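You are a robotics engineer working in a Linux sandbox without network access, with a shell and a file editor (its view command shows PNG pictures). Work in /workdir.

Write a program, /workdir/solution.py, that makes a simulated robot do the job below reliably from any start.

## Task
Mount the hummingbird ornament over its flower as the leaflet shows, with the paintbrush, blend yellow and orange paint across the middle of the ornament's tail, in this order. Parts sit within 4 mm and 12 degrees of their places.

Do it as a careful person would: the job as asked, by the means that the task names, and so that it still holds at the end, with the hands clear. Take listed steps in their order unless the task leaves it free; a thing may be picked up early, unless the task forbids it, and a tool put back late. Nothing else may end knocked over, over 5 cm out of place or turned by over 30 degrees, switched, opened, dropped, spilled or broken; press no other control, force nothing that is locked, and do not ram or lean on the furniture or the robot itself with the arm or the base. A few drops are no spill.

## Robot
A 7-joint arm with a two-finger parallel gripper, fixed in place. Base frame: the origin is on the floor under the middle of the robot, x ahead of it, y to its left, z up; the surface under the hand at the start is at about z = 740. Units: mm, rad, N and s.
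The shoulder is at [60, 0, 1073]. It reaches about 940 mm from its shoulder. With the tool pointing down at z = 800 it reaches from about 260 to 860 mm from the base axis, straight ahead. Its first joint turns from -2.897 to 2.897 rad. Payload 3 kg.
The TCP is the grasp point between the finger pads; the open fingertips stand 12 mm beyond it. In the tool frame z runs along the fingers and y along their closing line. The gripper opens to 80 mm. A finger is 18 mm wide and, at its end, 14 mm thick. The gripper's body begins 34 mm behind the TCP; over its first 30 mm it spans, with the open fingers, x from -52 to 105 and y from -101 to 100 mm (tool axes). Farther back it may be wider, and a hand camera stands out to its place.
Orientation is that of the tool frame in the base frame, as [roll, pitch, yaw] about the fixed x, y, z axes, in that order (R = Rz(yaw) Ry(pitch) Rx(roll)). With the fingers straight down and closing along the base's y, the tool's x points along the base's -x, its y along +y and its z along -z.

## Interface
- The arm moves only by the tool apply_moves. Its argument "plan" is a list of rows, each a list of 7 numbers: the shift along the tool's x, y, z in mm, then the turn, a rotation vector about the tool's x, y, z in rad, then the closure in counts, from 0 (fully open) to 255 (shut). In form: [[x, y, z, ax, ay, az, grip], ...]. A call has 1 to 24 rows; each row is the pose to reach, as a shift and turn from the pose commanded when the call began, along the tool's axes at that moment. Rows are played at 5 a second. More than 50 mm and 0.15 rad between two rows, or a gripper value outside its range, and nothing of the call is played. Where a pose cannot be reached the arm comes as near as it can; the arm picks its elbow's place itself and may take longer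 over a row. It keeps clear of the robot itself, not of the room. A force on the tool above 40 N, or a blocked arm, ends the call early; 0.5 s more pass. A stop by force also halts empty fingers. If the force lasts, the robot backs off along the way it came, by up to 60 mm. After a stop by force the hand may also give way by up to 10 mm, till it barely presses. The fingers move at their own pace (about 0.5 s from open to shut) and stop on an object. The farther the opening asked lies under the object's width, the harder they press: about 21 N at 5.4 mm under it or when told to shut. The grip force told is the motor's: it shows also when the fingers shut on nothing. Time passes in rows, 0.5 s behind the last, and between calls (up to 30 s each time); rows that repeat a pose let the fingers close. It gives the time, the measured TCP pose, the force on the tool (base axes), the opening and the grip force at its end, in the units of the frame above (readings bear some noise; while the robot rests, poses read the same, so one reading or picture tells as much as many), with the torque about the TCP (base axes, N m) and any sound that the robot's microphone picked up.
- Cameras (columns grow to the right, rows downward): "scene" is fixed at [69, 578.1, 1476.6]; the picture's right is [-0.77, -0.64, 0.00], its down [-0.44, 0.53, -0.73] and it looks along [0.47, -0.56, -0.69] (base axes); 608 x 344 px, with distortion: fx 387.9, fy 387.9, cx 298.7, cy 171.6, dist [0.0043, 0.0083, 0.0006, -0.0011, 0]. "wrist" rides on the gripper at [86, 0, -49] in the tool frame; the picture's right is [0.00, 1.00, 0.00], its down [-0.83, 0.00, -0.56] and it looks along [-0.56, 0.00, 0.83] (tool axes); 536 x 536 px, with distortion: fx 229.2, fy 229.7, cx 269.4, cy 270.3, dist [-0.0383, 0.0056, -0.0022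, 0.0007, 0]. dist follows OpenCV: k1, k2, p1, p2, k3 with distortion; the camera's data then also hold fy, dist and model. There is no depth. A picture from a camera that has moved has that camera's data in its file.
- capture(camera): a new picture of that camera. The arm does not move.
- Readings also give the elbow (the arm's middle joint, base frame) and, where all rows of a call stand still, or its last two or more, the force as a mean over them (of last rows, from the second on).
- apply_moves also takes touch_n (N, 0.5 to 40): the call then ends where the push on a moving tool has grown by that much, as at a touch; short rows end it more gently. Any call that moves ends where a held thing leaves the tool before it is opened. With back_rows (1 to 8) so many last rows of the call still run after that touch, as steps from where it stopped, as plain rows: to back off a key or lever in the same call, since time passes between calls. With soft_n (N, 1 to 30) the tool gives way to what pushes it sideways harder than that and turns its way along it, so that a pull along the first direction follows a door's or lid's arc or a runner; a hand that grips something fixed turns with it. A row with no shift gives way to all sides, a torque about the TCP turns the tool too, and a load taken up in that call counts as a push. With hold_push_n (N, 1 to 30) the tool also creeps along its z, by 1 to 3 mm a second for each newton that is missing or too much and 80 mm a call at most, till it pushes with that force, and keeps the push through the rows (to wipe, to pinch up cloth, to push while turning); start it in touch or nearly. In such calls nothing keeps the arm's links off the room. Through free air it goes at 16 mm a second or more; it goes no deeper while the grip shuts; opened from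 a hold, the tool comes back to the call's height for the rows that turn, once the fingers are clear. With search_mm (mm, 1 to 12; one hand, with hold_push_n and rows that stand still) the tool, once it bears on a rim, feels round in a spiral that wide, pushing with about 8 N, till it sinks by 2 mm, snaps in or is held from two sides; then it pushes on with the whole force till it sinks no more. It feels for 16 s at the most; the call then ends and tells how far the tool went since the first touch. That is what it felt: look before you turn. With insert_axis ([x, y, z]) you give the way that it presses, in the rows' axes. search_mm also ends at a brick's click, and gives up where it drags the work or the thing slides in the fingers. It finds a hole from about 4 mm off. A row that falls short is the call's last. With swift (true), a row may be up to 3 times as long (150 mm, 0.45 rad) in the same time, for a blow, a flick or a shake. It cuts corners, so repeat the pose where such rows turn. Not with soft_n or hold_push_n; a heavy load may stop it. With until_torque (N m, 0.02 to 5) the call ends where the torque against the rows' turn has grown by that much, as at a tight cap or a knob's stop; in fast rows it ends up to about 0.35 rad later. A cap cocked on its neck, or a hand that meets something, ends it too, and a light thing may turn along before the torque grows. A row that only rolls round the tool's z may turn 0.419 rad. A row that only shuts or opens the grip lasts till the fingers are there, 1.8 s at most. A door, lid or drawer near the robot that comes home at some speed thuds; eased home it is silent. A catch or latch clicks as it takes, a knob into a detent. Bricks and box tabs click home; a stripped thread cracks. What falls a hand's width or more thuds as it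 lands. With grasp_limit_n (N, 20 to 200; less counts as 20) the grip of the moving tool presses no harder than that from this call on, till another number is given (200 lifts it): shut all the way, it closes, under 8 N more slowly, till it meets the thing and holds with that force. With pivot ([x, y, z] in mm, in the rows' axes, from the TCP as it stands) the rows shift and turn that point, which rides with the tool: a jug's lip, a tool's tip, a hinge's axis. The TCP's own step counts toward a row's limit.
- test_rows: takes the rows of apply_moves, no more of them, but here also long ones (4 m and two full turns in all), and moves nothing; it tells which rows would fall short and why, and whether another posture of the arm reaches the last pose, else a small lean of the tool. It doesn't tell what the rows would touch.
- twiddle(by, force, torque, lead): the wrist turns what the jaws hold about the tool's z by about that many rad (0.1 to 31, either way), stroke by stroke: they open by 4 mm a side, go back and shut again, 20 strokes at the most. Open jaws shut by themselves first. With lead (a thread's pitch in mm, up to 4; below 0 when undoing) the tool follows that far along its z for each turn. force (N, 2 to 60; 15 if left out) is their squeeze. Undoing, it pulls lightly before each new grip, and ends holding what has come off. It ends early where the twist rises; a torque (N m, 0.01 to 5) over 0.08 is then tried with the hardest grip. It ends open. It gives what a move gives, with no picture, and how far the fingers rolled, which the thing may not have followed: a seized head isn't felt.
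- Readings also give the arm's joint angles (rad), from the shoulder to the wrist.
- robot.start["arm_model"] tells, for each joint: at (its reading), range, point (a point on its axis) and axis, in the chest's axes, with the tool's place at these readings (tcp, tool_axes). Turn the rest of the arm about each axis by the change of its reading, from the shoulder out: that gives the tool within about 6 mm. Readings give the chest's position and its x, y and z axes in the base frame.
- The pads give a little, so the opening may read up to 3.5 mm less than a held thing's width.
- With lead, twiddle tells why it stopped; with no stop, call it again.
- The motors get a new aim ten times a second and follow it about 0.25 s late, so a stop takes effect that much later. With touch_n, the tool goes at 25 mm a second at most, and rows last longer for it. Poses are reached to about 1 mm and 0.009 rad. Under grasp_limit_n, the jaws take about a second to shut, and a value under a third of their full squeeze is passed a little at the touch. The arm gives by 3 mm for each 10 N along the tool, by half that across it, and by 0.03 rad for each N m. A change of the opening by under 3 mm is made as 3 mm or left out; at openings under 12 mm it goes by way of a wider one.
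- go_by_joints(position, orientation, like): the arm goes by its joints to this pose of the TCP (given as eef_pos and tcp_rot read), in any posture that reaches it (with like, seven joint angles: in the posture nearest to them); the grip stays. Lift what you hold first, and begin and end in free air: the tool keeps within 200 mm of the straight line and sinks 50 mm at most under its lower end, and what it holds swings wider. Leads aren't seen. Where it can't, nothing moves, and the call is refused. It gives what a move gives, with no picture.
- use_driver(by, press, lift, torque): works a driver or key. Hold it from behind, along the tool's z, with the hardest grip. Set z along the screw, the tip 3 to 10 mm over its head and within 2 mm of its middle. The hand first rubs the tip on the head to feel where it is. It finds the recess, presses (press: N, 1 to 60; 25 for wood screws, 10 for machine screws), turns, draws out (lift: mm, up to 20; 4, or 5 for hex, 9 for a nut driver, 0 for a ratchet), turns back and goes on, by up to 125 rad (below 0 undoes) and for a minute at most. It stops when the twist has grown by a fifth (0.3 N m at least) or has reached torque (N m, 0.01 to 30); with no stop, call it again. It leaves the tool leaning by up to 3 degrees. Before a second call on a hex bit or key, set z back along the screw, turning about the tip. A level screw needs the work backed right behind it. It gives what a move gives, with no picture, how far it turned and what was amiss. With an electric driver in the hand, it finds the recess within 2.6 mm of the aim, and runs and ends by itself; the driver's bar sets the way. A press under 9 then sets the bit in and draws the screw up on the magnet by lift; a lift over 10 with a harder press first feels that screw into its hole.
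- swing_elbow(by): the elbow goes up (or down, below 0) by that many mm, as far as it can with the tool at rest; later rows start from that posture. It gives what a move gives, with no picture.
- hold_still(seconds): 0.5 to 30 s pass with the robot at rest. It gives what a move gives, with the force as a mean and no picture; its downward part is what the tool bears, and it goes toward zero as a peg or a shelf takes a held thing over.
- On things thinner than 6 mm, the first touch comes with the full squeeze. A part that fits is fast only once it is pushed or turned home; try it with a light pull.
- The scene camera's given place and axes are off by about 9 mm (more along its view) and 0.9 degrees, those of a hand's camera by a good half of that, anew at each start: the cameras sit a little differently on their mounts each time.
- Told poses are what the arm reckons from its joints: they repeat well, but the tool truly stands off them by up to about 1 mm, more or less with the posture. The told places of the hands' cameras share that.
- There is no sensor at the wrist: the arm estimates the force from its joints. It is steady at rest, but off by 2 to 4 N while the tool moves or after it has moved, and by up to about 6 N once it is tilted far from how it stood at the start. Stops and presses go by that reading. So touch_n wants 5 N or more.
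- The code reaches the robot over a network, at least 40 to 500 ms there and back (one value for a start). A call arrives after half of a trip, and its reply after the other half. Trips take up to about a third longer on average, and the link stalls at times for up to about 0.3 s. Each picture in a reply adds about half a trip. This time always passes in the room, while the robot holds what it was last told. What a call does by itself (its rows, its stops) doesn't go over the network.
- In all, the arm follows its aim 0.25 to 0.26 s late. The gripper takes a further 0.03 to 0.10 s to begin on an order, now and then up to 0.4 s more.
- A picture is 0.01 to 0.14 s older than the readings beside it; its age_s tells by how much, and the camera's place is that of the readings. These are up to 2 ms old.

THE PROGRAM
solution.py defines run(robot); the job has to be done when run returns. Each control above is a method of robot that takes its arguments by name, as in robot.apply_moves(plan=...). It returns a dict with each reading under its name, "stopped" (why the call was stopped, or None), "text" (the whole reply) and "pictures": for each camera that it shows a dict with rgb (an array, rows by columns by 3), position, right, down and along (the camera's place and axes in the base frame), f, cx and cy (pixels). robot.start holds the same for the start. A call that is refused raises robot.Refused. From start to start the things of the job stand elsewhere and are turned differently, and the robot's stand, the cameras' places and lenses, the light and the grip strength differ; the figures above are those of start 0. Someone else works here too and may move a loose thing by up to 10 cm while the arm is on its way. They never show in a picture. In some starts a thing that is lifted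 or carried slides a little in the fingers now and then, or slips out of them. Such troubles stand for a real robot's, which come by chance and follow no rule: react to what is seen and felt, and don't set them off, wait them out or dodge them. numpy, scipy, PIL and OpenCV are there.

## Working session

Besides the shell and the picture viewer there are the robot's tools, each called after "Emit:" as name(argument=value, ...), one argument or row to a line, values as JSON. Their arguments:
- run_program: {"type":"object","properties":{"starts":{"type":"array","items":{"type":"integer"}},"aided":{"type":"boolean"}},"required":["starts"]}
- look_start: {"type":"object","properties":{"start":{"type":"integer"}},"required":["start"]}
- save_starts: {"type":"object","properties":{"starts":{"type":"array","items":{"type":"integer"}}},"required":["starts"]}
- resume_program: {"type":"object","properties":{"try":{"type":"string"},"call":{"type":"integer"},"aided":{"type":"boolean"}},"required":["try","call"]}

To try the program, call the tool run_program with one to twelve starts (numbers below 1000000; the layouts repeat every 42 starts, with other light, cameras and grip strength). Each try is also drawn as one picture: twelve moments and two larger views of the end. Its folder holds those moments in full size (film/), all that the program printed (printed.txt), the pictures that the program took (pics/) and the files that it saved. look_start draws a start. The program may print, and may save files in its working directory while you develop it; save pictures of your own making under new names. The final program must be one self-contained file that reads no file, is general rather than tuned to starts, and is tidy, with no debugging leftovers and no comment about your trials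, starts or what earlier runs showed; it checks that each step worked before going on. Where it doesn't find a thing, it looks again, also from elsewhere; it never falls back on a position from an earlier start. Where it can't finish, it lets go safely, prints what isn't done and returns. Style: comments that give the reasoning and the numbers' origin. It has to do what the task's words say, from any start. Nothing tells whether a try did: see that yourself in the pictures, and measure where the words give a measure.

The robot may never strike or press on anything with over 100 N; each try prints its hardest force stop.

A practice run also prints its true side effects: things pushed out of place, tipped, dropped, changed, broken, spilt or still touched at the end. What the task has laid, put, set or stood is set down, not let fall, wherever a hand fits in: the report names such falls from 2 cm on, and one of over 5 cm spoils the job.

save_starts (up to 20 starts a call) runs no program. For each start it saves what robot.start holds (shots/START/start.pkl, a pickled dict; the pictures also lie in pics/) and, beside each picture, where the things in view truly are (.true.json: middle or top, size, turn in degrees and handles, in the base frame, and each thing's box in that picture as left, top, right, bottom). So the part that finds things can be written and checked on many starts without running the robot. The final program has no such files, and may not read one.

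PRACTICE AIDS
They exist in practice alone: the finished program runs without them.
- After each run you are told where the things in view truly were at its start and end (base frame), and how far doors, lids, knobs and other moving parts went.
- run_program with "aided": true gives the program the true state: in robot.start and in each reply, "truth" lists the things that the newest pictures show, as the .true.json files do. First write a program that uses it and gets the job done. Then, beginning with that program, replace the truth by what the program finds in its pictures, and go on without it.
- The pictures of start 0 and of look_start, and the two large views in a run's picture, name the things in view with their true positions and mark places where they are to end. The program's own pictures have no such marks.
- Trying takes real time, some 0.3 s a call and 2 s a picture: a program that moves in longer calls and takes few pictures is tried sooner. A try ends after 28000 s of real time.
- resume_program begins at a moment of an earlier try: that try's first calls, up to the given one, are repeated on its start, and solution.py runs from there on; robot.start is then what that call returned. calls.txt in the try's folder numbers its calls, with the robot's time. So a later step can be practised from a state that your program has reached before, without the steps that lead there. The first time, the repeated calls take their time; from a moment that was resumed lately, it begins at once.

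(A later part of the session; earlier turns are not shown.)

```bash
cd /workdir && grep -n -i -B6 -A6 "force" runs/031_start164/trace.txt | head -80
```

```text
10-    try #44 [0.0, 0.0] IN
11-    home at -0.3 F2.8
12-    sight post p19 0.92 [0.15, -0.12, 0.75] [-0.1, -0.0, 0.3] truth d[0.0, 0.7, 0.8] yaw29.0 tilt0 z[744.0, 834.0]
13-      off 0.8 0.3
14-found stem p21 [479.0, 588.0, 778.0] tilt 0 truth d[0.4, 0.9, 0.0] yaw-40.0 tilt0 z[744.0, 812.0]
15-  take stem #52 at [0.0, 0.0, 46.0] z [0.0, 0.17, -0.98] y [-1.0, 0.0, 0.0]
16:    #58 1 {'grasp_limit_n': 25.0} -> z790.9 gap8.1 F[0.6, -0.5, -0.4] stopped in row 1: the force on the tool passed its limit at 40 N (the 
17-  insert stem #59 [(np.float64(0.1), 0)]
18-    grip p24 q1.00 [-0.2, 0.2] -0.5 truth d[0.2, 0.1, 0.7] yaw119.0 tilt1 z[804.0, 872.0] 
19-    grip p25 q1.00 [-0.0, 0.0] -0.1 truth d[-0.2, 0.1, 0.6] yaw119.0 tilt1 z[776.0, 844.0] 
20-    grip p26 q0.99 [-0.0, 0.0] -0.0 truth d[-0.1, 0.8, 0.9] yaw119.0 tilt1 z[771.0, 840.0] 
21-    try #69 [0.0, 0.0] rim -0.5
22-    grip p27 q0.98 [0.1, -0.6] 0.6 truth d[0.6, 1.4, 0.5] yaw119.0 tilt1 z[762.0, 831.0] 
```

```bash
cd /workdir && cat src/10_geom.py src/20_room.py src/30_vision.py
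```

```text
import collections
import functools
import itertools
import math

import cv2
import numpy as np
from scipy.spatial import ConvexHull, KDTree
from scipy.spatial.transform import Rotation

# Lengths are in mm, angles in rad, and a pose is a 4 x 4 matrix in the base frame.
DEG = math.pi / 180
TABLE = 740.0
X, Y, Z = np.eye(3)


class Setback(Exception):
    """A step did not work out; the caller may look again and retry."""


class Regrip(Setback):
    """The held thing has to be put down and taken anew."""


# ---------------------------------------------------------------------------------------------
# Geometry
# ---------------------------------------------------------------------------------------------

def unit(v):
    v = np.asarray(v, float)
    return v / np.maximum(np.linalg.norm(v, axis=-1, keepdims=True), 1e-12)


def pose(p=(0, 0, 0), rotation=None):
    T = np.eye(4)
    T[:3, 3] = p
    if rotation is not None:
        T[:3, :3] = rotation
    return T


def shift(x=0.0, y=0.0, z=0.0):
    return pose((x, y, z))


def turn(vector):
    return pose(rotation=cv2.Rodrigues(np.asarray(vector, float))[0])


def inverse(T):
    """Not by transposing, with which rounding errors would grow in poses that are often refined."""
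    return np.linalg.inv(T)


def apply(T, points):
    return np.asarray(points, float) @ T[:3, :3].T + T[:3, 3]


def rotvec(T):
    return Rotation.from_matrix(T[:3, :3]).as_rotvec()


def difference(A, B):
    """Distance and angle between two poses."""
    return np.linalg.norm(A[:3, 3] - B[:3, 3]), np.linalg.norm(rotvec(inverse(A) @ B))


def between(A, B, share):
    T = A @ turn(share * rotvec(inverse(A) @ B))
    T[:3, 3] = A[:3, 3] + share * (B[:3, 3] - A[:3, 3])
    return T


def line(A, B, step, turn_step=0.1):
    """Poses from A (left out) to B, at most a step apart."""
    distance, angle = difference(A, B)
    n = max(1, math.ceil(distance / step), math.ceil(angle / turn_step))
    return [between(A, B, k / n) for k in range(1, n + 1)]


def heading(v):
    return math.atan2(v[1], v[0])


def angle_between(a, b):
    return math.atan2(np.linalg.norm(np.cross(a, b)), np.dot(a, b))


def wrap(angle):
    return (angle + math.pi) % (2 * math.pi) - math.pi


def frame(p, z_axis, y_axis):
    """The pose at p with this z axis and a y axis as near as possible to the given one."""
    z = unit(z_axis)
    x = unit(np.cross(y_axis, z))
    return pose(p, np.c_[x, np.cross(z, x), z])


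def rolled(T, y_axis):
    """A pose turned about its x, till its y is as near as possible to the given axis."""
    return frame(T[:3, 3], T[:3, 0], y_axis) @ turn(-90 * DEG * Y)


# Fingers straight down, camera on the side of the base's -x.
DOWN = pose(rotation=np.diag([-1.0, 1.0, -1.0]))


# ---------------------------------------------------------------------------------------------
# Kinematics. The link lengths are those of robot.start["arm_model"], turned back to zero
# readings. The third joint is held at zero, which is the elbow-up posture.
# ---------------------------------------------------------------------------------------------

SHOULDER = np.array([60.0, 0.0, 1073.0])
UPPER, FORE, ELBOW_OFFSET, WRIST_OFFSET, WRIST_TO_TCP = 316.0, 384.0, 82.5, 88.0, 207.0
# Inside the joints' ranges, and clear of the stretched elbow (0.467) and straight wrist (0).
JOINT_LOW = np.array([-2.6, -1.0, -1.0, 0.55, -2.4, 0.22, -3.55])
JOINT_HIGH = np.array([2.6, 1.65, 1.0, 2.92, 2.4, 3.0, 1.98])
# Work is planned within those limits; corrections and routes may pass them by this much.
JOINT_SLACK = np.array([0.1, 0.1, 0.1, 0.05, 0.1, 0.1, 0.08])


def forward(q):
    T = pose(SHOULDER) @ turn(q[0] * Z) @ turn(q[1] * Y) @ turn(q[2] * Z)
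    T = T @ shift(ELBOW_OFFSET, 0, UPPER) @ turn(q[3] * Y) @ shift(-ELBOW_OFFSET, 0, FORE)
    T = T @ turn(q[4] * Z) @ turn(q[5] * Y) @ shift(-WRIST_OFFSET, 0, WRIST_TO_TCP)
    return T @ turn(q[6] * Z)


def posture(T):
    """Joint angles, elbow and wrist centre for a tool pose; None if it is out of reach.

    The wrist centre stands off the tool's axis towards the forearm, and the forearm's
    direction follows from the wrist centre, so the two are iterated."""
    upper, fore = math.hypot(UPPER, ELBOW_OFFSET), math.hypot(FORE, ELBOW_OFFSET)
    upper_kink, fore_kink = math.atan2(ELBOW_OFFSET, UPPER), math.atan2(ELBOW_OFFSET, FORE)
    z = T[:3, 2]
    hub = T[:3, 3] - WRIST_TO_TCP * z - SHOULDER
    side = -unit(hub - (hub @ z) * z)
    for _ in range(20):
        wrist = hub + WRIST_OFFSET * side
        reach, q1 = np.linalg.norm(wrist), heading(wrist)
        cosine = (reach ** 2 - upper ** 2 - fore ** 2) / (2 * upper * fore)
        bend = math.acos(max(-1.0, min(1.0, cosine)))
        lean = (math.acos(wrist[2] / reach)
                - math.atan2(fore * math.sin(bend), upper + fore * math.cos(bend)))
        q2, q4 = lean - upper_kink, bend + upper_kink + fore_kink
        out = np.array([math.cos(q1), math.sin(q1), 0.0])
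        forearm = math.sin(q2 + q4) * out + math.cos(q2 + q4) * Z
        change = -unit(forearm - (forearm @ z) * z) - side
        if change @ change < 1e-8:
            break
        side = unit(side + 0.8 * change)
    else:
        return None
    across = np.array([-out[1], out[0], 0.0])
    q5 = math.atan2(z @ across, z @ (math.cos(q2 + q4) * out - math.sin(q2 + q4) * Z))
    q6 = math.acos(max(-1.0, min(1.0, forearm @ z)))
    middle = (JOINT_LOW[6] + JOINT_HIGH[6]) / 2
    q7 = middle + wrap(math.atan2(-side @ T[:3, 1], side @ T[:3, 0]) - middle)
    q = np.array([q1, q2, 0.0, q4, q5, q6, q7])
    if (q < JOINT_LOW - JOINT_SLACK).any() or (q > JOINT_HIGH + JOINT_SLACK).any():
        return None
    return q, SHOULDER + upper * (math.sin(lean) * out + math.cos(lean) * Z), SHOULDER + wrist


def strain(T):
    """Grows from zero as a pose nears a joint's end, the stretched elbow or a straight wrist."""
    found = posture(T)
    if found is None:
        return math.inf
    q = found[0]
    margin = np.minimum(q - JOINT_LOW, JOINT_HIGH - q)
    return float(np.sum(np.maximum(0, 1 - margin / 0.35) ** 2) + 0.2 * max(0.0, abs(q[4]) - 0.8)
                 + 10 * (margin < 0).any())


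# ---------------------------------------------------------------------------------------------
# Keeping clear. Things are clouds of surface points, the hand is a set of boxes in the tool
# frame (low and high corner, from its outline in the scene camera), the arm a few capsules.
# ---------------------------------------------------------------------------------------------

HAND_BOXES = [[(-23, -102, -108), (23, 102, -34)],     # body
              [(-53, -17, -80), (-23, 17, -38)],       # block on its back
              [(23, -8, -95), (72, 8, -62)],           # camera stalk
              [(70, -15, -76), (106, 15, -44)],        # camera
              [(-46, -90, -150), (46, 100, -100)]]     # last link with its lug and cable
HAND_CAMERA = (86, 0, -49)
CORNER_BITS = np.array([[i, j, k] for i in (0, 1) for j in (0, 1) for k in (0, 1)])


def finger_boxes(gap):
    boxes = []
    for low, high in [((-9, gap / 2, -8), (9, gap / 2 + 14, 12)),
                      ((-11, gap / 2 + 1, -34), (11, gap / 2 + 25, -8))]:
        boxes += [[low, high], [(low[0], -high[1], low[2]), (high[0], -low[1], high[2])]]
    return boxes


def box_distance(boxes, points):
    """Least distance of the points from the boxes; below zero where one is inside."""
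    if not len(points):
        return 100.0
    boxes = np.asarray(boxes, float)
    out = np.maximum(boxes[:, None, 0] - points, points - boxes[:, None, 1])
    return (np.linalg.norm(np.maximum(out, 0), axis=2) + np.minimum(out.max(2), 0)).min()


def height_of(boxes, T):
    """Height of the boxes' lowest corner over the table."""
    boxes = np.asarray(boxes, float)
    corners = boxes[:, :1] + CORNER_BITS * (boxes[:, 1:] - boxes[:, :1])
    return apply(T, corners)[..., 2].min() - TABLE


def capsule_distance(a, b, radius, points):
    distance = min(a[2], b[2]) - TABLE
    if len(points):
        share = np.clip((points - a) @ (b - a) / ((b - a) @ (b - a)), 0, 1)
        distance = min(distance, np.linalg.norm(points - a - share[:, None] * (b - a), axis=1).min())
    return distance - radius


def clearance(T, gap, points, load=None, table_under_fingers=True):
    """The least room around hand, arm and load; -inf where the pose is out of reach.

    load is the held thing's (shape, pose in the tool frame)."""
    found = posture(T)
    if found is None:
        return -math.inf
    _, elbow, wrist = found
    local = apply(inverse(T), points)
    local = local[(np.abs(local - (25, 0, -30)) < (140, 150, 170)).all(1)]
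    fingers = finger_boxes(gap)
    room = [box_distance(HAND_BOXES + fingers, local),
            height_of(HAND_BOXES + (fingers if table_under_fingers else []), T)]
    if load is not None:
        shape, grip = load
        room += [box_distance(shape.boxes, apply(inverse(grip), local)),
                 apply(T @ grip, shape.corners)[:, 2].min() - TABLE]
    hub = T[:3, 3] - WRIST_TO_TCP * T[:3, 2]
    # The forearm's shell passes the wrist on one side, up to 130 mm from its centre.
    aside = 72 * unit(np.cross(T[:3, 2], wrist - hub))
    high = points[points[:, 2] > min(hub[2], wrist[2]) - 170]
    for a, b, radius in [(hub + 60 * T[:3, 2], hub - 45 * T[:3, 2], 50),
                         (wrist - aside, wrist + aside, 58), (wrist, elbow, 70),
                         (wrist - aside, elbow, 55), (wrist + aside, elbow, 55)]:
        room.append(capsule_distance(a, b, radius, high))
    return min(room)


def joint_path(start, goal):
    """Tool poses along the straight way between two postures, a row's length apart."""
    poses, last = [], forward(start)
    for share in np.linspace(0, 1, 2 + int(40 * np.abs(goal - start).max())):
        T = forward(start + share * (goal - start))
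        distance, angle = difference(last, T)
        if distance > 24 or angle > 0.09:
            poses.append(T)
            last = T
    return poses + [forward(goal)]


def raised(T, rise):
    """The pose so much higher: straight up or, with the arm stretched, swung up at the shoulder."""
    if posture(shift(z=rise) @ T) is not None:
        return shift(z=rise) @ T
    axis = np.cross(T[:3, 3] - SHOULDER, Z)
    return pose(SHOULDER) @ turn(rise * axis / (axis @ axis)) @ pose(-SHOULDER) @ T


def find_route(start, goal, room):
    """Poses that lead from start to goal with room(pose) to spare all the way; None if none do.

    The way is up, across and down, as low as it may be. Where that is blocked, as by the
    leaflet, it goes by a pose drawn in towards the robot. The way up or down may be tight,
    if it has to be, and is then slower."""
    def ramp(T, height, wanted):
        top = raised(T, max(0.0, height - T[2, 3]))
        poses = line(T, top, 2 * wanted) if height > T[2, 3] else []
        least = min(room(T) - 2.5, wanted)
        return (top, poses) if room(top) >= 18 and all(room(P) >= least for P in poses) else (None, [])

    for wanted, drawn_in in itertools.product((9.5, 3.5), (False, True)):
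        for height in (0, 830, 870, 910, 950, 1000, 1060):
            (a, up), (b, down) = ramp(start, height, wanted), ramp(goal, height, wanted)
            if a is None or b is None:
                continue
            stops = [posture(a)[0], posture(b)[0]]
            if drawn_in:
                stops[1:1] = [np.array([q[0], 0, 0, 2.0, 0, 1.14, q[6]]) for q in stops]
            across = [T for p, q in zip(stops, stops[1:]) for T in joint_path(p, q)]
            if all(room(T) >= 18 for T in across):
                return up + across + down[-2::-1] + ([goal] if down else [])
    return None


# ---------------------------------------------------------------------------------------------
# Pictures
# ---------------------------------------------------------------------------------------------

class Mount:
    """Where a camera is said to sit on the hand, and how it truly stands off that place."""

    def __init__(self, told):
        self.told = told
        self.error = np.eye(4)
        self.calibrated = False
        self.table_colour = None


def told_camera(picture):
    axes = np.c_[picture["right"], picture["down"], picture["along"]]
    return pose(picture["position"], Rotation.from_matrix(axes).as_matrix())


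class View:
    """One picture with its camera. gap is the fingers' opening; None for the fixed camera."""

    def __init__(self, picture, mount, gap=None):
        self.rgb = np.asarray(picture["rgb"])
        self.image = cv2.GaussianBlur(self.rgb.astype(np.float32), (0, 0), 0.6)
        self.told, self.mount, self.gap = told_camera(picture), mount, gap
        self.focal = np.array([picture["f"], picture.get("fy", picture["f"])])
        self.centre = np.array([picture["cx"], picture["cy"]])
        self.dist = np.array(picture.get("dist", np.zeros(5)), float)
        self.maps = {}

    @property
    def camera(self):
        return self.told @ self.mount.error

    @property
    def tool(self):
        """The tool's pose; the camera's told place is steadier than the eef_pos reading."""
        return self.told @ inverse(self.mount.told)

    def project(self, points, camera=None):
        local = apply(inverse(self.camera if camera is None else camera), points)
        flat = np.clip(local[..., :2] / np.maximum(local[..., 2:], 1.0), -1.9, 1.9)
        x, y = flat[..., 0], flat[..., 1]
        k1, k2, p1, p2, k3 = self.dist
        r = x * x + y * y
        radial = 1 + r * (k1 + r * (k2 + r * k3))
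        return np.stack([x * radial + 2 * p1 * x * y + p2 * (r + 2 * x * x),
                         y * radial + p1 * (r + 2 * y * y) + 2 * p2 * x * y],
                        -1) * self.focal + self.centre

    def rays(self, pixels):
        K = np.array([[self.focal[0], 0, self.centre[0]], [0, self.focal[1], self.centre[1]], Z])
        flat = cv2.undistortPoints(np.asarray(pixels, float).reshape(-1, 1, 2), K, self.dist)[:, 0]
        return unit(np.c_[flat, np.ones(len(flat))] @ self.camera[:3, :3].T)

    def on_plane(self, pixels, z):
        rays, origin = self.rays(pixels), self.camera[:3, 3]
        return origin + rays * ((z - origin[2]) / np.minimum(rays[:, 2], -1e-3))[:, None]

    def silhouette(self, pieces, T):
        mask = np.zeros(self.rgb.shape[:2], np.uint8)
        for piece in pieces:
            hull = cv2.convexHull(np.round(16 * self.project(apply(T, piece))).astype(np.int32))
            cv2.fillConvexPoly(mask, hull, 1, shift=4)
        return mask

    def unhidden(self):
        """1 where the picture shows the room rather than the hand."""
        key = ("unhidden", self.mount.calibrated)
        if key not in self.maps:
            hidden = np.zeros(self.rgb.shape[:2], np.uint8)
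            if self.gap is not None:
                boxes = np.array(finger_boxes(self.gap), float)
                corners = boxes[:, :1] + CORNER_BITS * (boxes[:, 1:] - boxes[:, :1])
                hidden = self.silhouette(corners, self.tool)
                # The edge of the gripper's body runs across the foot of the picture.
                edge = self.project(apply(self.tool, [(17, y, -34.5) for y in range(-60, 61, 20)]))
                rows, columns = np.ogrid[:len(hidden), :len(hidden[0])]
                hidden[rows > np.interp(columns, *edge.T)] = 1
                # An uncalibrated camera may be 10 mm off, 25 px at the fingers' distance.
                width = 5 if self.mount.calibrated else 51
                hidden = cv2.dilate(hidden, np.ones((width, width), np.uint8))
            hidden[:3] = hidden[-3:] = hidden[:, :3] = hidden[:, -3:] = 1
            self.maps[key] = 1.0 - hidden.astype(np.float32)
        return self.maps[key]


def sample(image, pixels, method=cv2.INTER_LINEAR):
    """The image's values at pixels of any shape (..., 2); zero outside."""
    flat = np.asarray(pixels, np.float32).reshape(-1, 2)
    padded = np.resize(flat, (len(flat) // 1024 + 1, 1024, 2))      # remap wants a 2-D grid
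    values = cv2.remap(image, padded, None, method).reshape((-1,) + image.shape[2:])
    return values[:len(flat)].reshape(np.shape(pixels)[:-1] + image.shape[2:])


# ---------------------------------------------------------------------------------------------
# Fitting shapes to pictures. A shape is a union of convex pieces, so its outline in a picture
# is made of the pieces' convex hulls; marks are flat openings in its top faces.
# ---------------------------------------------------------------------------------------------

def rim(pixels, points, spacing):
    """Points along the convex hull of a projected piece, with the outward normals there."""
    order = cv2.convexHull(pixels.astype(np.float32), returnPoints=False)[:, 0]
    after = np.roll(order, -1)
    edges = pixels[after] - pixels[order]
    lengths = np.linalg.norm(edges, axis=1) + 1e-9
    ends = np.cumsum(lengths)
    along = np.arange(spacing / 2, ends[-1], spacing)
    k = np.searchsorted(ends, along)
    share = (1 - (ends[k] - along) / lengths[k])[:, None]
    normals = unit(np.c_[edges[:, 1], -edges[:, 0]])
    return (points[order[k]] * (1 - share) + points[after[k]] * share, normals[k],
            (normals, (normals * pixels[order]).sum(1)))


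def contour(view, pieces, T, spacing=2.0):
    """Points of the pieces' joint silhouette (in their frame), its normals in the picture, and
    the number of each point's piece."""
    rims = [rim(view.project(apply(T, piece)), piece, spacing) for piece in pieces]
    owner = np.concatenate([np.full(len(r[0]), k) for k, r in enumerate(rims)])
    points, normals = np.vstack([r[0] for r in rims]), np.vstack([r[1] for r in rims])
    outside = view.project(apply(T, points)) + 1.5 * normals
    keep = np.ones(len(points), bool)
    for k, (_, _, (sides, offsets)) in enumerate(rims):
        keep &= (owner == k) | ((outside @ sides.T - offsets).max(1) > 0)
    return points[keep], normals[keep], owner[keep]


def in_sight(view, points, hidden_by=()):
    """Which points neither the hand nor one of the things (shape, pose) in hidden_by covers."""
    seen = sample(view.unhidden(), view.project(points)) > 0.99
    for shape, T in hidden_by:
        seen &= ~shape.hides(T, view.camera[:3, 3], points)
    return seen


def marks_in_view(view, shape, T, spacing=2.0):
    """Points on the marks that face the camera, and their normals in the picture."""
    eye = apply(inverse(T), view.camera[:3, 3])
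    rims = [rim(view.project(apply(T, mark)), mark, spacing)
            for mark in shape.marks if unit(eye - mark.mean(0))[2] > 0.15]
    return np.vstack([np.empty((0, 3))] + [r[0] for r in rims]), np.vstack([np.empty((0, 2))] + [r[1] for r in rims])


def outline(view, shape, T, hidden_by=(), spacing=2.0):
    """The points of silhouette and marks that are in sight, and their normals in the picture."""
    points, normals, owner = contour(view, shape.pieces, T, spacing)
    marks, mark_normals = marks_in_view(view, shape, T, spacing / 2)
    points = np.vstack([points[owner < shape.outlined], marks])
    normals = np.vstack([normals[owner < shape.outlined], mark_normals])
    seen = in_sight(view, apply(T, points), hidden_by)
    return points[seen], normals[seen]


def find_edges(view, pixels, normals, reach):
    """How far along each normal the strongest nearby colour step lies, and whether there is one."""
    steps = np.arange(-reach - 1, reach + 1.01, 0.25)
    lines = pixels[:, None] + steps[:, None] * normals[:, None]
    across = (normals[:, ::-1] * (1, -1))[:, None]
    profile = sum(sample(view.image, lines + k * across, cv2.INTER_CUBIC) for k in (-0.8, 0, 0.8)) / 3
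    slope = np.linalg.norm(profile[:, 4:] - profile[:, :-4], axis=2)
    steps = steps[2:-2]
    peaks = (slope[:, 2:-2] >= slope[:, 1:-3]) & (slope[:, 2:-2] > slope[:, 3:-1])
    nearness = np.exp(-0.5 * (steps[2:-2] / (0.8 * reach)) ** 2)
    best = 2 + np.argmax(np.sqrt(slope[:, 2:-2]) * peaks * nearness, axis=1)
    rows = np.arange(len(pixels))
    left, top, right = (slope[rows, best + k] for k in (-2, 0, 2))
    vertex = np.clip(0.5 * (left - right) / np.minimum(left - 2 * top + right, -1e-6), -1, 1)
    # Grain alone gives slopes of up to about 3 grey levels a pixel.
    return steps[best] + 0.5 * vertex, peaks[rows, best - 2] & (top > 4)


def twist(x):
    return shift(*x[:3]) @ turn(x[3:6])


def adjust(sightings, place, spread, reaches, x=None, also=lambda x: ()):
    """Gauss-Newton fit of parameters to the edges seen, held to zero by their spread.

    sightings lists (view, shape, hidden_by); place(x) gives each one's shape and camera pose.
    also(x) gives further misfits, scaled like pixels.
    Returns the parameters and the share of the outline that has an edge within a pixel."""
    spread = np.asarray(spread, float)
    free = np.flatnonzero(spread)
    x = np.zeros(len(spread)) if x is None else np.array(x, float)
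    support = 0.0
    for reach in reaches:
        marks, count = [], 0
        for (view, shape, hidden_by), (T, camera) in zip(sightings, place(x)):
            points, normals = outline(view, shape, T, hidden_by)
            pixels = view.project(apply(T, points), camera)
            offsets, found = find_edges(view, pixels, normals, reach)
            marks.append((view, points[found], normals[found], ((pixels * normals).sum(1) + offsets)[found]))
            count += len(points)
        edges = sum(len(m[1]) for m in marks)
        if edges < 12:
            return x, 0.0

        def misfit(x):
            return np.concatenate([(view.project(apply(T, points), camera) * normals).sum(1) - seen
                                   for (view, points, normals, seen), (T, camera) in zip(marks, place(x))]
                                  + [also(x)])

        residual = misfit(x)
        jacobian = np.stack([(misfit(x + 1e-4 * np.eye(len(x))[k]) - residual) / 1e-4 for k in free], 1)
        step = np.zeros(len(free))
        for _ in range(6):
            # Cauchy weights. Neighbouring points share their errors, so each counts as 1.5 px.
            weight = 1 / (1 + ((residual + jacobian @ step) / (0.25 * reach)) ** 2) / 1.5 ** 2
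            weight[edges:] = 1 / 1.5 ** 2
            step = -np.linalg.solve((jacobian.T * weight) @ jacobian + np.diag(spread[free] ** -2),
                                    (jacobian.T * weight) @ residual + x[free] / spread[free] ** 2)
        x[free] += step
        support = np.sum(np.abs(residual + jacobian @ step)[:edges] < 1.0) / count
    return x, support


def fit(views, shape, T, spread, about=None, hidden_by=(), reaches=(5, 4, 3, 2, 2), start=None, height=None):
    """Refines a pose. spread: how far it may shift along and turn about the axes of `about`
    (by default the base's axes at the shape's origin); zero holds that freedom fixed.
    start is a first guess of that change, and height one that a touch has told for the origin."""
    about = pose(T[:3, 3]) if about is None else about
    local = inverse(about) @ T

    def place(x):
        return [(about @ twist(x) @ local, view.camera) for view in views]

    def touch(x):
        return [] if height is None else [((about @ twist(x) @ local)[2, 3] - height) / 0.3]

    x, support = adjust([(view, shape, hidden_by) for view in views], place, spread, reaches, start, touch)
    return about @ twist(x) @ local, support


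def calibrate(views, shape, T):
    """Fits the hand camera's true place, together with a known shape standing on the table.

    Each view also gets a small freedom of its own, for the arm's posture-dependent error. Parallel
    edges are easily taken for each other, so the fit is repeated from all round the best so far."""
    spread = [6, 6, 10, DEG, DEG, DEG] + [20, 20, 0.4, 0, 0, 0.2]
    spread += [0.3, 0.3, 0.3, 0.08 * DEG, 0.08 * DEG, 0.08 * DEG] * len(views)

    def place(x):
        return [(T @ twist(x[6:12]), view.told @ twist(x) @ twist(x[12 + 6 * k:])) for k, view in enumerate(views)]

    x, support = np.zeros(len(spread)), -1.0
    for nudge in np.vstack([np.zeros((2, 3)), 1.5 * np.eye(3), -1.5 * np.eye(3)]):
        start = np.r_[x[:3] + nudge, x[3:12], np.zeros(6 * len(views))]
        found = adjust([(view, shape, ()) for view in views], place, spread, (12, 9, 6, 4, 3, 2, 2), start)
        x, support = max((x, support), found, key=lambda option: option[1])
    return twist(x), T @ twist(x[6:12]), support
```

```bash
cd /workdir && cat src/40_shapes.py src/45_stances.py src/50_colour.py
```

```text
# ---------------------------------------------------------------------------------------------
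# The things' shapes, measured from close pictures of the hand camera. Each has its origin in
# the middle of its foot, but for the brush, whose origin is its middle.
# ---------------------------------------------------------------------------------------------

def square(x, y, half_x, half_y, z):
    return np.array([(x + i * half_x, y + j * half_y, z)
                     for i, j in [(1, 1), (-1, 1), (-1, -1), (1, -1)]], float)


def box(half_x, half_y, low, high):
    return np.vstack([square(0, 0, half_x, half_y, low), square(0, 0, half_x, half_y, high)])


def grid(xs, ys, zs):
    return np.stack(np.meshgrid(xs, ys, zs, indexing="ij"), -1).reshape(-1, 3).astype(float)


def border(half_x, half_y, z):
    return np.vstack([grid(np.linspace(-half_x, half_x, 9), [-half_y, half_y], z),
                      grid([-half_x, half_x], np.linspace(-half_y, half_y, 8)[1:-1], z)])


def rings(*sections, sides=24):
    """A solid of revolution about z from (height, radius) pairs."""
    angles = np.arange(sides) * 2 * math.pi / sides
    return np.vstack([np.c_[r * np.cos(angles), r * np.sin(angles), np.full(sides, z)]
                      for z, r in sections])


def balls(*spheres):
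    """Points on spheres (x, y, z, radius), whose convex hull is a rounded solid."""
    k = np.arange(60) + 0.5
    z = 1 - 2 * k / len(k)
    ball = np.c_[np.sqrt(1 - z * z) * np.cos(2.39996 * k), np.sqrt(1 - z * z) * np.sin(2.39996 * k), z]
    return np.vstack([np.add(s[:3], s[3] * ball) for s in spheres])


def end_over_end(length):
    return shift(z=length) @ turn(math.pi * X)


def thinned(points, spacing):
    return points[np.unique(np.round(points / spacing), axis=0, return_index=True)[1]]


class Shape:
    """Convex pieces, marks (outlines on faces that look along +z) and colour patches.

    A patch is (colour class, points, weight); one of negative weight lies just outside the
    thing, where its colour has to end. The first patch has the thing's main colour. outlined
    limits the fitted outline to so many of the pieces. solids are the pieces as they are felt,
    where that differs from their looks."""

    def __init__(self, pieces, marks=(), patches=(), spacing=5.0, outlined=None, solids=None):
        self.pieces = [piece[ConvexHull(piece).vertices] for piece in pieces]
        self.solids = solids or self.pieces
        self.marks, self.patches, self.outlined = marks, patches, outlined or len(pieces)
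        self.colour = patches[0][0] if patches else None
        self.corners = np.vstack(self.pieces)
        self.boxes = np.array([(piece.min(0), piece.max(0)) for piece in self.pieces])
        self.middle = (self.corners.min(0) + self.corners.max(0)) / 2
        self.radius = np.linalg.norm(self.corners - self.middle, axis=1).max()
        self.planes, cloud = [], [self.corners]
        for piece in self.pieces:
            hull = ConvexHull(piece)
            self.planes.append(hull.equations)
            for triangle in piece[hull.simplices]:
                longest = np.linalg.norm(triangle - np.roll(triangle, 1, 0), axis=1).max()
                n = math.ceil(1.5 * longest / spacing)
                i, j = np.triu_indices(n + 1)
                cloud.append(np.c_[i, j - i, n - j] @ triangle / n)
        self.cloud = thinned(np.vstack(cloud), spacing)

    def hides(self, T, eye, points):
        """Which lines of sight from the eye to the points pass through the shape, or graze it."""
        eye, sight = apply(inverse(T), eye), (points - eye) @ T[:3, :3]
        length = np.linalg.norm(sight, axis=1)
        hidden = np.zeros(len(points), bool)
        if (np.linalg.norm(np.cross(sight, self.middle - eye), axis=1) > (self.radius + 2) * length).all():
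            return hidden
        for planes in self.planes:
            rate = sight @ planes[:, :3].T + 1e-9
            crossing = (1.0 - planes[:, :3] @ eye - planes[:, 3]) / rate
            entry = np.where(rate < 0, crossing, 0).max(1)
            # The last 3 mm do not count, so that a thing is not hidden by what it stands on.
            hidden |= entry < np.minimum(np.where(rate > 0, crossing, 1).min(1), 1 - 3 / length)
        return hidden


PLINTH_TOP, POST_LENGTH, STEM_LENGTH, LEAF_HEIGHT = 20.0, 90.0, 68.0, 13.0
POST_HOLE, STEM_HOLE = (-35.0, 5.0), (31.0, -8.0)
PLINTH = Shape(
    [box(79.7, 44.7, 0, PLINTH_TOP)],
    [square(*POST_HOLE, 7.45, 7.45, PLINTH_TOP), square(*STEM_HOLE, 4.4, 4.4, PLINTH_TOP),
     square(0, 0, 79.7, 44.7, PLINTH_TOP)],
    [("slate", np.vstack([border(76, 41, PLINTH_TOP), border(55, 25, PLINTH_TOP)]), 1.0),
     ("slate", border(88, 53, PLINTH_TOP / 2), -0.6),
     ("black", np.vstack([square(*POST_HOLE, 4.5, 4.5, PLINTH_TOP), (*STEM_HOLE, PLINTH_TOP)]), 0.2)],
    spacing=8)

# The drying block holds post and stem upright at the start, in holes 14 mm deep.
BLOCK_TOP, POST_IN_BLOCK, STEM_IN_BLOCK = 18.0, shift(25, 0, 4), shift(75, 0, 4)
BLOCK = Shape(
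    [box(100, 30, 0, BLOCK_TOP)], [square(0, 0, 100, 30, BLOCK_TOP)],
    [("pine", np.vstack([border(96, 26, BLOCK_TOP), border(60, 14, BLOCK_TOP)]), 1.0),
     ("pine", border(108, 38, 9), -0.6)], spacing=8)
POST = Shape(
    [box(6.85, 6.85, 0, POST_LENGTH)],
    [square(0, 0, 2.8, 2.8, POST_LENGTH), square(0, 0, 6.75, 6.75, POST_LENGTH)],
    [("oak", grid([-5, 5], [-5, 5], np.linspace(3, 88, 10)), 1.0),
     ("warm", grid([-5, 5], [-5, 5], [30, 60, POST_LENGTH]), 0.3)], spacing=4)
STEM = Shape(
    [box(3.85, 3.85, 0, STEM_LENGTH)], [square(0, 0, 3.8, 3.8, STEM_LENGTH)],
    [("green", grid([-2.5, 2.5], [-2.5, 2.5], np.linspace(2, 66, 10)), 1.0)], spacing=4)

BLADE = np.array([(x, side * y, z) for side in (1, -1) for z in (0, 3.3) for x, y in [
    (8, 3.9), (11, 8.7), (15, 11.9), (20, 13.8), (25, 14.3), (31, 12.8), (37, 9.9), (50, 0.2)]])
LEAF = Shape(
    [rings((0, 10), (11.6, 10), (LEAF_HEIGHT, 8.5)), BLADE], [square(0, 0, 4.4, 4.4, LEAF_HEIGHT)],
    [("green", np.vstack([rings((2, 8.5), (11, 8), sides=8), 0.85 * BLADE[8:24] + (4, 0, 0)]), 1.0)],
    spacing=4, solids=[box(8, 8, 0, LEAF_HEIGHT), BLADE])

PETAL = np.array([(23.3, 0, 30.8), (0, 0, 15), (0, 0, 18), (10, 0, 15)] + [
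    (x, side * y, z) for side in (1, -1) for x, y, z in [(22.1, 2.7, 30.8), (17.5, 7.2, 30.8), (9.2, 3.8, 15)]])
FLOWER = Shape(
    [rings((0, 10.9), (15, 10.9))] + [apply(turn(k * 45 * DEG * Z), PETAL) for k in range(8)],
    [balls((0, 0, 23.7, 4.9))],
    [("red", rings((2, 9), (12, 9), (24, 14), (30, 18), (30, 21.5), sides=8), 1.0),
     ("yellow", square(0, 0, 2, 2, 24), 0.1)], spacing=4)

# The bird flies along +x; its origin is the lower end of its peg.
RIGHT_WING = [(9.1, -6.7, 33.5, 1.2), (14.0, -14.6, 41.6, 1.3), (15.7, -19.5, 45.4, 1.3),
              (20.1, -43.9, 66.1, 0.6), (3.3, -37.4, 61.3, 1.0), (-3.6, -31.8, 56.1, 1.2),
              (-8.7, -15.7, 41.7, 1.0), (-5.0, -5.7, 33.2, 1.0)]
LEFT_WING = [(8.5, 8.2, 33.3, 1.8), (14.5, 17.1, 41.2, 1.2), (16.4, 22.1, 44.1, 1.0),
             (18.3, 47.1, 59.3, 1.0), (2.8, 41.8, 56.7, 0.6), (-4.1, 35.1, 52.2, 1.1),
             (-9.3, 17.4, 39.9, 0.8), (-6.3, 7.2, 33.8, 0.8)]
TAIL = [(-16.7, 6.5, 32.0, 1.5), (-13.3, -6.6, 31.8, 0.8), (-23.3, 10.0, 34.2, 1.2),
        (-25.7, -10.2, 35.5, 0.6), (-34.9, 2.4, 38.9, 0.8), (-31.0, -5.0, 36.8, 0.8)]
WING_POINTS = np.vstack([0.8 * np.array(wing)[:, :3] + 0.2 * np.mean(wing, 0)[:3]
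                         for wing in (RIGHT_WING, LEFT_WING)])
BIRD = Shape(
    [balls((1.1, 0.1, 26.9, 11.9), (14.7, -0.1, 29.6, 9.4), (-11.5, 0.8, 30.5, 6.7)),
     balls((19.8, 0.2, 31.3, 9.4), (12.3, -0.2, 28.8, 9.4), (36.5, -3.5, 30.0, 0.9)),
     balls((33.2, -0.7, 29.2, 0.9), (56.6, -13.0, 27.6, 0.7)),
     balls(*RIGHT_WING), balls(*LEFT_WING), balls(*TAIL),
     balls((-31.8, 1.8, 37.2, 2.5), (-37.5, 2.4, 39.2, 1.3)), box(2.4, 2.4, 0, 18)], [],
    [("thing", np.vstack([WING_POINTS, np.array(TAIL)[:, :3] * (1, 0.7, 1), grid(0, 0, [3, 7, 11, 19]),
                          grid([-8, 4, 14], [-5, 5], [25, 33]), [(17, -41, 63.5), (16, 44, 57.5)]]), 1.0),
     ("dark", np.array([(22, 0, 33), (26, 0, 31), (31, -1, 30), (6, -34, 58), (0, -28, 53), (12, -38, 61),
                        (5, 37, 53), (-1, 30, 48), (11, 41, 56)], float), 0.4),
     ("warm", np.array([(-22, -4, 34), (-22, 5, 34), (-28, 0, 36), (-33, 2, 38), (0, 0, 4), (0, 0, 9)], float), 0.3)],
    spacing=4)

PAINTS = {"yellow": (-36, -17), "orange": (-30, 27), "blue": (7, 39), "green": (30, 7)}
DISH = Shape(
    [rings((0, 60.5), (9, 62.5))], [],
    [("dish", rings((3, 10), (7, 57), sides=16), 1.0), ("dish", rings((5, 70)), -0.6)]
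    + [(name, square(*place, 3, 3, 3), 0.15) for name, place in PAINTS.items()], spacing=8)
# The fingers may reach into it: a rim, and a floor with paint on it.
DISH.cloud = np.vstack([rings((0, 60.5), (5, 58), (9, 60), (9, 62.5), sides=90),
                        rings(*[(4, r) for r in range(6, 58, 7)], sides=48)])
REST = Shape(
    [box(45, 20, 0, 20)], [],
    [("pine", np.vstack([border(40, 16, 6), grid([-41, 41], [-15, 15], 18)]), 1.0),
     ("pine", border(55, 30, 6), -0.6)], spacing=8)

# The brush lies along x with its bristles at +x. These are flat, so that their width in a
# picture depends on the brush's roll and is no guide to their distance.
BRUSH_TIP = np.array([89.5, 0.0, 0.0])
BRUSH = Shape(
    [rings((-89.2, 2.2), (-60, 3.4), (-30, 4.2), (10, 5.0), (40, 4.5), (52, 4.2), sides=16)[:, [2, 0, 1]],
     rings((52, 4.2), (BRUSH_TIP[0], 4.2), sides=8)[:, [2, 0, 1]]],
    [grid(x, np.linspace(-2.5, 2.5, 5), z) for x, z in [(40.2, 4.2), (75.9, 2.5), (BRUSH_TIP[0], 0)]],     # ferrule and tip
    [("blue", grid(np.linspace(-86, 39, 20), [-1.5, 1.5], 0), 1.0),
     ("warm", grid(np.linspace(46, 87, 8), [-1.5, 1.5], 0), 0.4)], spacing=4, outlined=1)

# The leaflet is a card that leans back on a folded leg; its face looks along -y.
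LEAFLET_FACE = grid([-203, -190, -170, -140, -50, 50, 140, 170, 190, 203], 0, [8, 30, 70, 130])
LEAFLET = Shape(
    [np.vstack([grid([-210, 210], [-96, -92], 0), grid([-210, 210], [42, 46], 265)]),
     np.vstack([grid([-210, 210], [-60, 97], 0), grid([-210, 210], 10, 170)])], [],
    [("paper", LEAFLET_FACE @ [X, Y, (0, 0.52, 1)] - 95 * Y, 1.0),
     ("table", grid(np.linspace(-210, 210, 9), [-103, -115], 0), 0.6),
     ("table", grid([-270, -245, -228, -217, 217, 228, 245, 270], [-95, -85], 0), 0.6)], spacing=14)


# ---------------------------------------------------------------------------------------------
# How a part comes to rest when it is let go on the table. A direction is the one of its own
# that points down; it rolls to whichever neighbouring direction has its centre of mass lower.
# ---------------------------------------------------------------------------------------------

ALL_TURNS = np.array([pose(rotation=R) for R in Rotation.random(3000, random_state=0).as_matrix()])
Stance = collections.namedtuple("Stance", "pose fall rest")     # rest: the pose that it rolls to


def standing_on(shape, down):
    """The pose over the table's origin with this direction down and the lowest point on the top."""
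    T = inverse(frame((0, 0, 0), -np.asarray(down), Y if abs(down[1]) < 0.9 else X))
    T[:3, 3] = -T[:3, :3] @ shape.middle * (1, 1, 0) + (TABLE + (np.vstack(shape.solids) @ down).max()) * Z
    return T


@functools.cache
def stances_of(shape):
    """Ways to put a thing down from which its centre of mass sinks by less than 15 mm. A leaf on
    its back only comes right by tipping over its point, which takes 35 mm."""
    if shape is BRUSH:
        return [Stance(shift(z=TABLE + 5 + fall) @ turn(roll * DEG * X), fall, shift(z=TABLE + 5))
                for fall in (0, 3, 7, 12) for roll in (0, -12, 12)]
    corners, volumes = np.vstack(shape.solids), [ConvexHull(piece).volume for piece in shape.solids]
    centre = np.average([piece.mean(0) for piece in shape.solids], 0, volumes)
    coarse = thinned(ALL_TURNS[:, 2, :3], 0.25)
    downs = np.vstack([coarse, ALL_TURNS[:, 2, :3], ConvexHull(corners).equations[:, :3]])
    heights = ((corners - centre) @ downs.T).max(0)
    # Steps of 25 degrees also roll it out of stances that a nudge would upset.
    lower = np.where(downs @ downs.T > math.cos(25 * DEG), heights, math.inf).argmin(1)
    rests = lower
    for _ in range(12):
        rests = lower[rests]
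    falls = heights - heights[rests]
    stances = [Stance(standing_on(shape, downs[k]), falls[k], standing_on(shape, downs[rests[k]]))
               for k in np.union1d(rests, range(len(coarse))) if falls[k] < (35 if shape is LEAF else 15)]
    if shape in (POST, STEM):       # on end they might topple, which is weighed like a fall
        stances += [Stance(standing_on(shape, down), 12.0, standing_on(shape, down)) for down in (-Z, Z)]
    return stances


@functools.cache
def rests_of(shape):
    """The poses that a thing may lie in, less those that its symmetry makes look alike."""
    rests = {}
    for stance in stances_of(shape):
        up = np.round(4 * stance.rest[2, :3])
        rests.setdefault(tuple(up) if shape is LEAF else up[2], stance.rest)
    return list(rests.values())


# ---------------------------------------------------------------------------------------------
# Colours. A colour is (log red/green, log blue/green) less the same for the blue table top in
# that picture, which takes out exposure and colour cast. The class limits were read off
# pictures of the things.
# ---------------------------------------------------------------------------------------------

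def chroma(view):
    """Per pixel: redness, blueness and log brightness, each relative to the table's."""
    if "chroma" not in view.maps:
        red, green, blue = np.moveaxis(np.log(np.maximum(view.image, 0) + 6), 2, 0)
        colour = np.dstack([red - green, blue - green, green])
        if view.mount.table_colour is None:
            # The first picture is aimed at the table, which is the bluest large thing in it.
            middle = colour[100:320, 130:400]
            blueness = middle[..., 1] - middle[..., 0]
            view.mount.table_colour = np.median(middle[blueness > np.percentile(blueness, 85) - 0.2], axis=0)
        reference = view.mount.table_colour
        table = (np.linalg.norm((colour - reference)[..., :2], axis=2) < 0.08) & (view.unhidden() > 0)
        if table.sum() > 5000:
            reference = np.median(colour[table], axis=0)
        view.maps["chroma"] = (colour - reference).astype(np.float32)
    return np.moveaxis(view.maps["chroma"], 2, 0)


def above(value, limit, softness=0.06):
    return np.clip((value - limit) / (2 * softness) + 0.5, 0, 1)


def near(a, b, centre, radius):
    return above(radius, np.hypot(a - centre[0], b - centre[1]), 0.3 * radius)


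COLOURS = {
    "table": lambda a, b, v: near(a, 0.7 * b, (-0.01, 0), 0.09),
    "slate": lambda a, b, v: near(a, b, (0.14, -0.06), 0.07),
    "dish": lambda a, b, v: near(a, b, (0.16, -0.17), 0.085),
    "paper": lambda a, b, v: near(a, b, (0.21, -0.16), 0.08) * above(v, -0.3, 0.3),
    "pine": lambda a, b, v: near(a, b, (0.36, -0.44), 0.13),
    # The post's sides mirror the table, the more so the less they are lit.
    "oak": lambda a, b, v: above(0.075, np.abs(a + 0.62 * b - 0.205), 0.03) * above(a, 0.33) * above(0.66, a),
    "green": lambda a, b, v: above(-b, 0.42, 0.15) * above(0.05, a),
    "red": lambda a, b, v: above(a, 0.65, 0.2) * above(b, -0.55, 0.1),
    "blue": lambda a, b, v: above(b, 0.18, 0.08) * above(0.05, a),
    "yellow": lambda a, b, v: above(-b, 0.9, 0.15) * above(a, 0.2) * above(0.62, a),
    "orange": lambda a, b, v: above(-b, 0.7, 0.1) * above(a, 0.66),
    "warm": lambda a, b, v: above(a, 0.27) * above(-b, 0.27),
    "dark": lambda a, b, v: above(-v, 0.7, 0.25) * above(a, 0.12),
    "shade": lambda a, b, v: above(-v, 0.6, 0.15),
    "black": lambda a, b, v: above(-v, 0.9, 0.3),
    "thing": lambda a, b, v: above(np.hypot(a, 0.8 * b), 0.15, 0.06),
}


def colour_map(view, name):
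    """How well each pixel fits a colour class, from 0 to 1."""
    if name not in view.maps:
        view.maps[name] = COLOURS[name](*chroma(view)).astype(np.float32)
    return view.maps[name]


class Evidence:
    """What some views show of the colour classes, less what known things account for."""

    def __init__(self, views, known=()):
        self.views, self.known, self.maps = views, known, {}

    def of(self, view, name):
        if (view, name) not in self.maps:
            taken = np.zeros(view.rgb.shape[:2], np.uint8)
            for shape, T in self.known:
                if shape is DISH and name in PAINTS:
                    taken |= view.silhouette([rings((3, 13)) + (*PAINTS[name], 0)], T)
                # Leaflet and bird show every colour.
                elif name in ("thing", shape.colour) or (name != "table" and shape in (LEAFLET, BIRD)):
                    taken |= view.silhouette(shape.pieces, T)
            taken = cv2.dilate(taken, np.ones((5, 5), np.uint8))
            self.maps[view, name] = colour_map(view, name) * (1 - np.float32(0.7) * taken)
        return self.maps[view, name]

    def at(self, name, points, views=None):
        """The mean fit to a colour class at these points; near views are sharper and count more."""
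        total, weight = 0.0, 1e-3
        for view in self.views if views is None else views:
            pixels = view.project(points)
            share = sample(view.unhidden(), pixels) * (
                400 / np.linalg.norm(points - view.camera[:3, 3], axis=-1)) ** 3
            total, weight = total + share * sample(self.of(view, name), pixels), weight + share
        return total / weight

    def best_views(self, point, radius, count=4):
        """The views that show most of the surroundings of a point, and show them largest."""
        around = point + rings((0, 0.4 * radius), (0, radius), sides=6)
        worth = [sample(view.unhidden(), view.project(around)).mean() ** 2
                 / np.linalg.norm(point - view.camera[:3, 3]) for view in self.views]
        return [self.views[k] for k in np.argsort(worth)[::-1][:count] if worth[k] > 0]

    def agreement(self, shape, poses, views=None):
        """For each pose, how well the shape's patches fit their colours; 1 at best."""
        poses = np.asarray(poses)
        total = sum(weight * self.at(name, points @ np.swapaxes(poses[..., :3, :3], -1, -2)
                                     + poses[..., None, :3, 3], views).mean(-1)
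                    for name, points, weight in shape.patches)
        return total / sum(max(patch[2], 0) for patch in shape.patches)


# ---------------------------------------------------------------------------------------------
# Searching for things. Blobs of a thing's colour give places, a set of turns gives poses at
# each place, random steps improve the best of those, and the edges settle the rest.
# ---------------------------------------------------------------------------------------------

RANDOM = np.random.default_rng(0)
FLAT = np.array([1, 1, 0, 0, 0, 1.0])       # the freedoms of a thing that slides on the table
FREE = np.ones(6)
YAWS = np.array([turn(k * 10 * DEG * Z) for k in range(36)])


def blobs(evidence, shape, centre, reach, height, allowed, count):
    """The places within reach of a centre where most of the shape's main colour is seen."""
    cell = 4.0 if shape.radius < 150 else 12.0
    axis = np.arange(-reach, reach + 1, cell)
    points = grid(centre[0] + axis, centre[1] + axis, height)
    inside = allowed(points) & (np.linalg.norm(points[:, :2] - centre[:2], axis=1) <= reach)
    seen = np.zeros(len(points), np.float32)
    seen[inside] = evidence.at(shape.colour, points[inside]) ** 2
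    seen = cv2.GaussianBlur(seen.reshape(len(axis), -1), (0, 0), 0.35 * shape.radius / cell).ravel() * inside
    places = []
    while len(places) < count and seen.max() > 0.02:
        places.append(points[seen.argmax()])
        seen[np.linalg.norm(points - places[-1], axis=1) < 0.6 * shape.radius] = 0
    return places


def improve(score, poses, middle, spread, axes=np.eye(3)):
    """Lets each pose climb to a better score by random steps of shrinking size.

    spread is the first step's size along and about the axes, which pass through middle."""
    poses = np.array(poses)
    best, rows = score(poses), np.arange(len(poses))
    for scale in np.geomspace(1, 0.08, 10):
        steps = RANDOM.normal(size=(len(poses), 40, 6)) * spread * scale
        turns = Rotation.from_rotvec(steps[..., 3:].reshape(-1, 3) @ axes.T).as_matrix()
        tried = np.repeat(poses[:, None], 40, 1)
        centres = tried[..., :3, :3] @ middle + tried[..., :3, 3] + steps[..., :3] @ axes.T
        tried[..., :3, :3] = turns.reshape(len(poses), 40, 3, 3) @ tried[..., :3, :3]
        tried[..., :3, 3] = centres - tried[..., :3, :3] @ middle
        scores = score(tried)
        winner = scores.argmax(1)
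        better = scores[rows, winner] > best
        poses[better], best[better] = tried[rows, winner][better], scores[rows, winner][better]
    return poses, best


def settle(evidence, shape, T, freedom, views=None, reaches=(5, 4, 3, 2, 2)):
    """Fits a pose to the edges. Returns it with its quality: the mean of the colours' agreement
    and the edges' support."""
    views = evidence.best_views(apply(T, shape.middle), shape.radius) if views is None else views
    T, support = fit(views, shape, T, freedom * (4, 4, 4, 0.1, 0.1, 0.1), pose(apply(T, shape.middle)),
                     evidence.known, reaches)
    return T, (support + float(evidence.agreement(shape, T, views))) / 2


def search(evidence, shape, places, stance=None, freedom=FREE):
    """The best pose at one of the places and its quality. stance is a pose whose tilt and height
    the search begins with; without one the thing may lie any way."""
    middle, found = shape.patches[0][1].mean(0), []
    kept, placed = (20, FREE) if stance is None else (4, FLAT)
    for place in places:
        views = evidence.best_views(place, shape.radius)
        if not views:
            continue
        poses = ALL_TURNS.copy() if stance is None else YAWS @ stance
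        poses[:, :3, 3] += (place - poses[:, :3, :3] @ middle - poses[:, :3, 3]) * placed[:3]

        def score(poses):
            return evidence.agreement(shape, poses, views)

        starts = []
        for k in np.argsort(-score(poses)):
            if all(np.trace(poses[k, :3, :3].T @ T[:3, :3]) < 1 + 2 * math.cos(0.5) for T in starts):
                starts.append(poses[k])
                if len(starts) == kept:
                    break
        spread = freedom * np.repeat([0.15 * shape.radius, 0.15], 3)
        found += [(value, T, views) for T, value in zip(*improve(score, starts, middle, spread))]
    found.sort(key=lambda option: -option[0])
    # Rods are put top end up, or those upside down would win for having no marks to miss.
    flip = end_over_end(2 * shape.middle[2]) if shape in (POST, STEM) else np.eye(4)
    settled = [settle(evidence, shape, T if T[2, 2] > 0 else T @ flip, freedom, views)
               for value, T, views in found[:kept + 2]
               if value > 0.8 * found[0][0]]
    return max(settled, key=lambda option: option[1], default=(None, 0.0))


def survey_targets(evidence, offset):
    """Places for overview pictures, (point, azimuth, tilt), over table that the views show.

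    There has to be table to either side of the hand too, as a wall may stand at its edge."""
    patch = grid(range(-150, 51, 20), range(-30, 31, 20), 0)
    targets = []
    for radius, tilt, azimuths in [(450, 10 * DEG, range(-90, 91, 30)), (760, 25 * DEG, range(-100, 101, 20))]:
        for azimuth in np.array(azimuths) * DEG + offset:
            place = shift(SHOULDER[0], 0, TABLE) @ turn(azimuth * Z) @ shift(radius)
            if all(evidence.at("table", apply(place, patch + side * Y)).mean() > 0.25 for side in (-130, 130)):
                targets.append((place[:3, 3], azimuth, tilt))
    return targets


def table_outline(evidence):
    """The corners of the table top: the convex hull of the largest stretch of its colour."""
    axis = np.arange(-1300, 1301, 10.0)
    points = grid(axis, axis, TABLE)
    mask = (evidence.at("table", points) > 0.7).reshape(len(axis), -1).astype(np.uint8)
    mask = cv2.morphologyEx(mask, cv2.MORPH_OPEN, np.ones((3, 3), np.uint8))
    _, labels, stats, _ = cv2.connectedComponentsWithStats(mask)
    top = points[labels.ravel() == 1 + stats[1:, cv2.CC_STAT_AREA].argmax(), :2]
    return ConvexHull(top)
```

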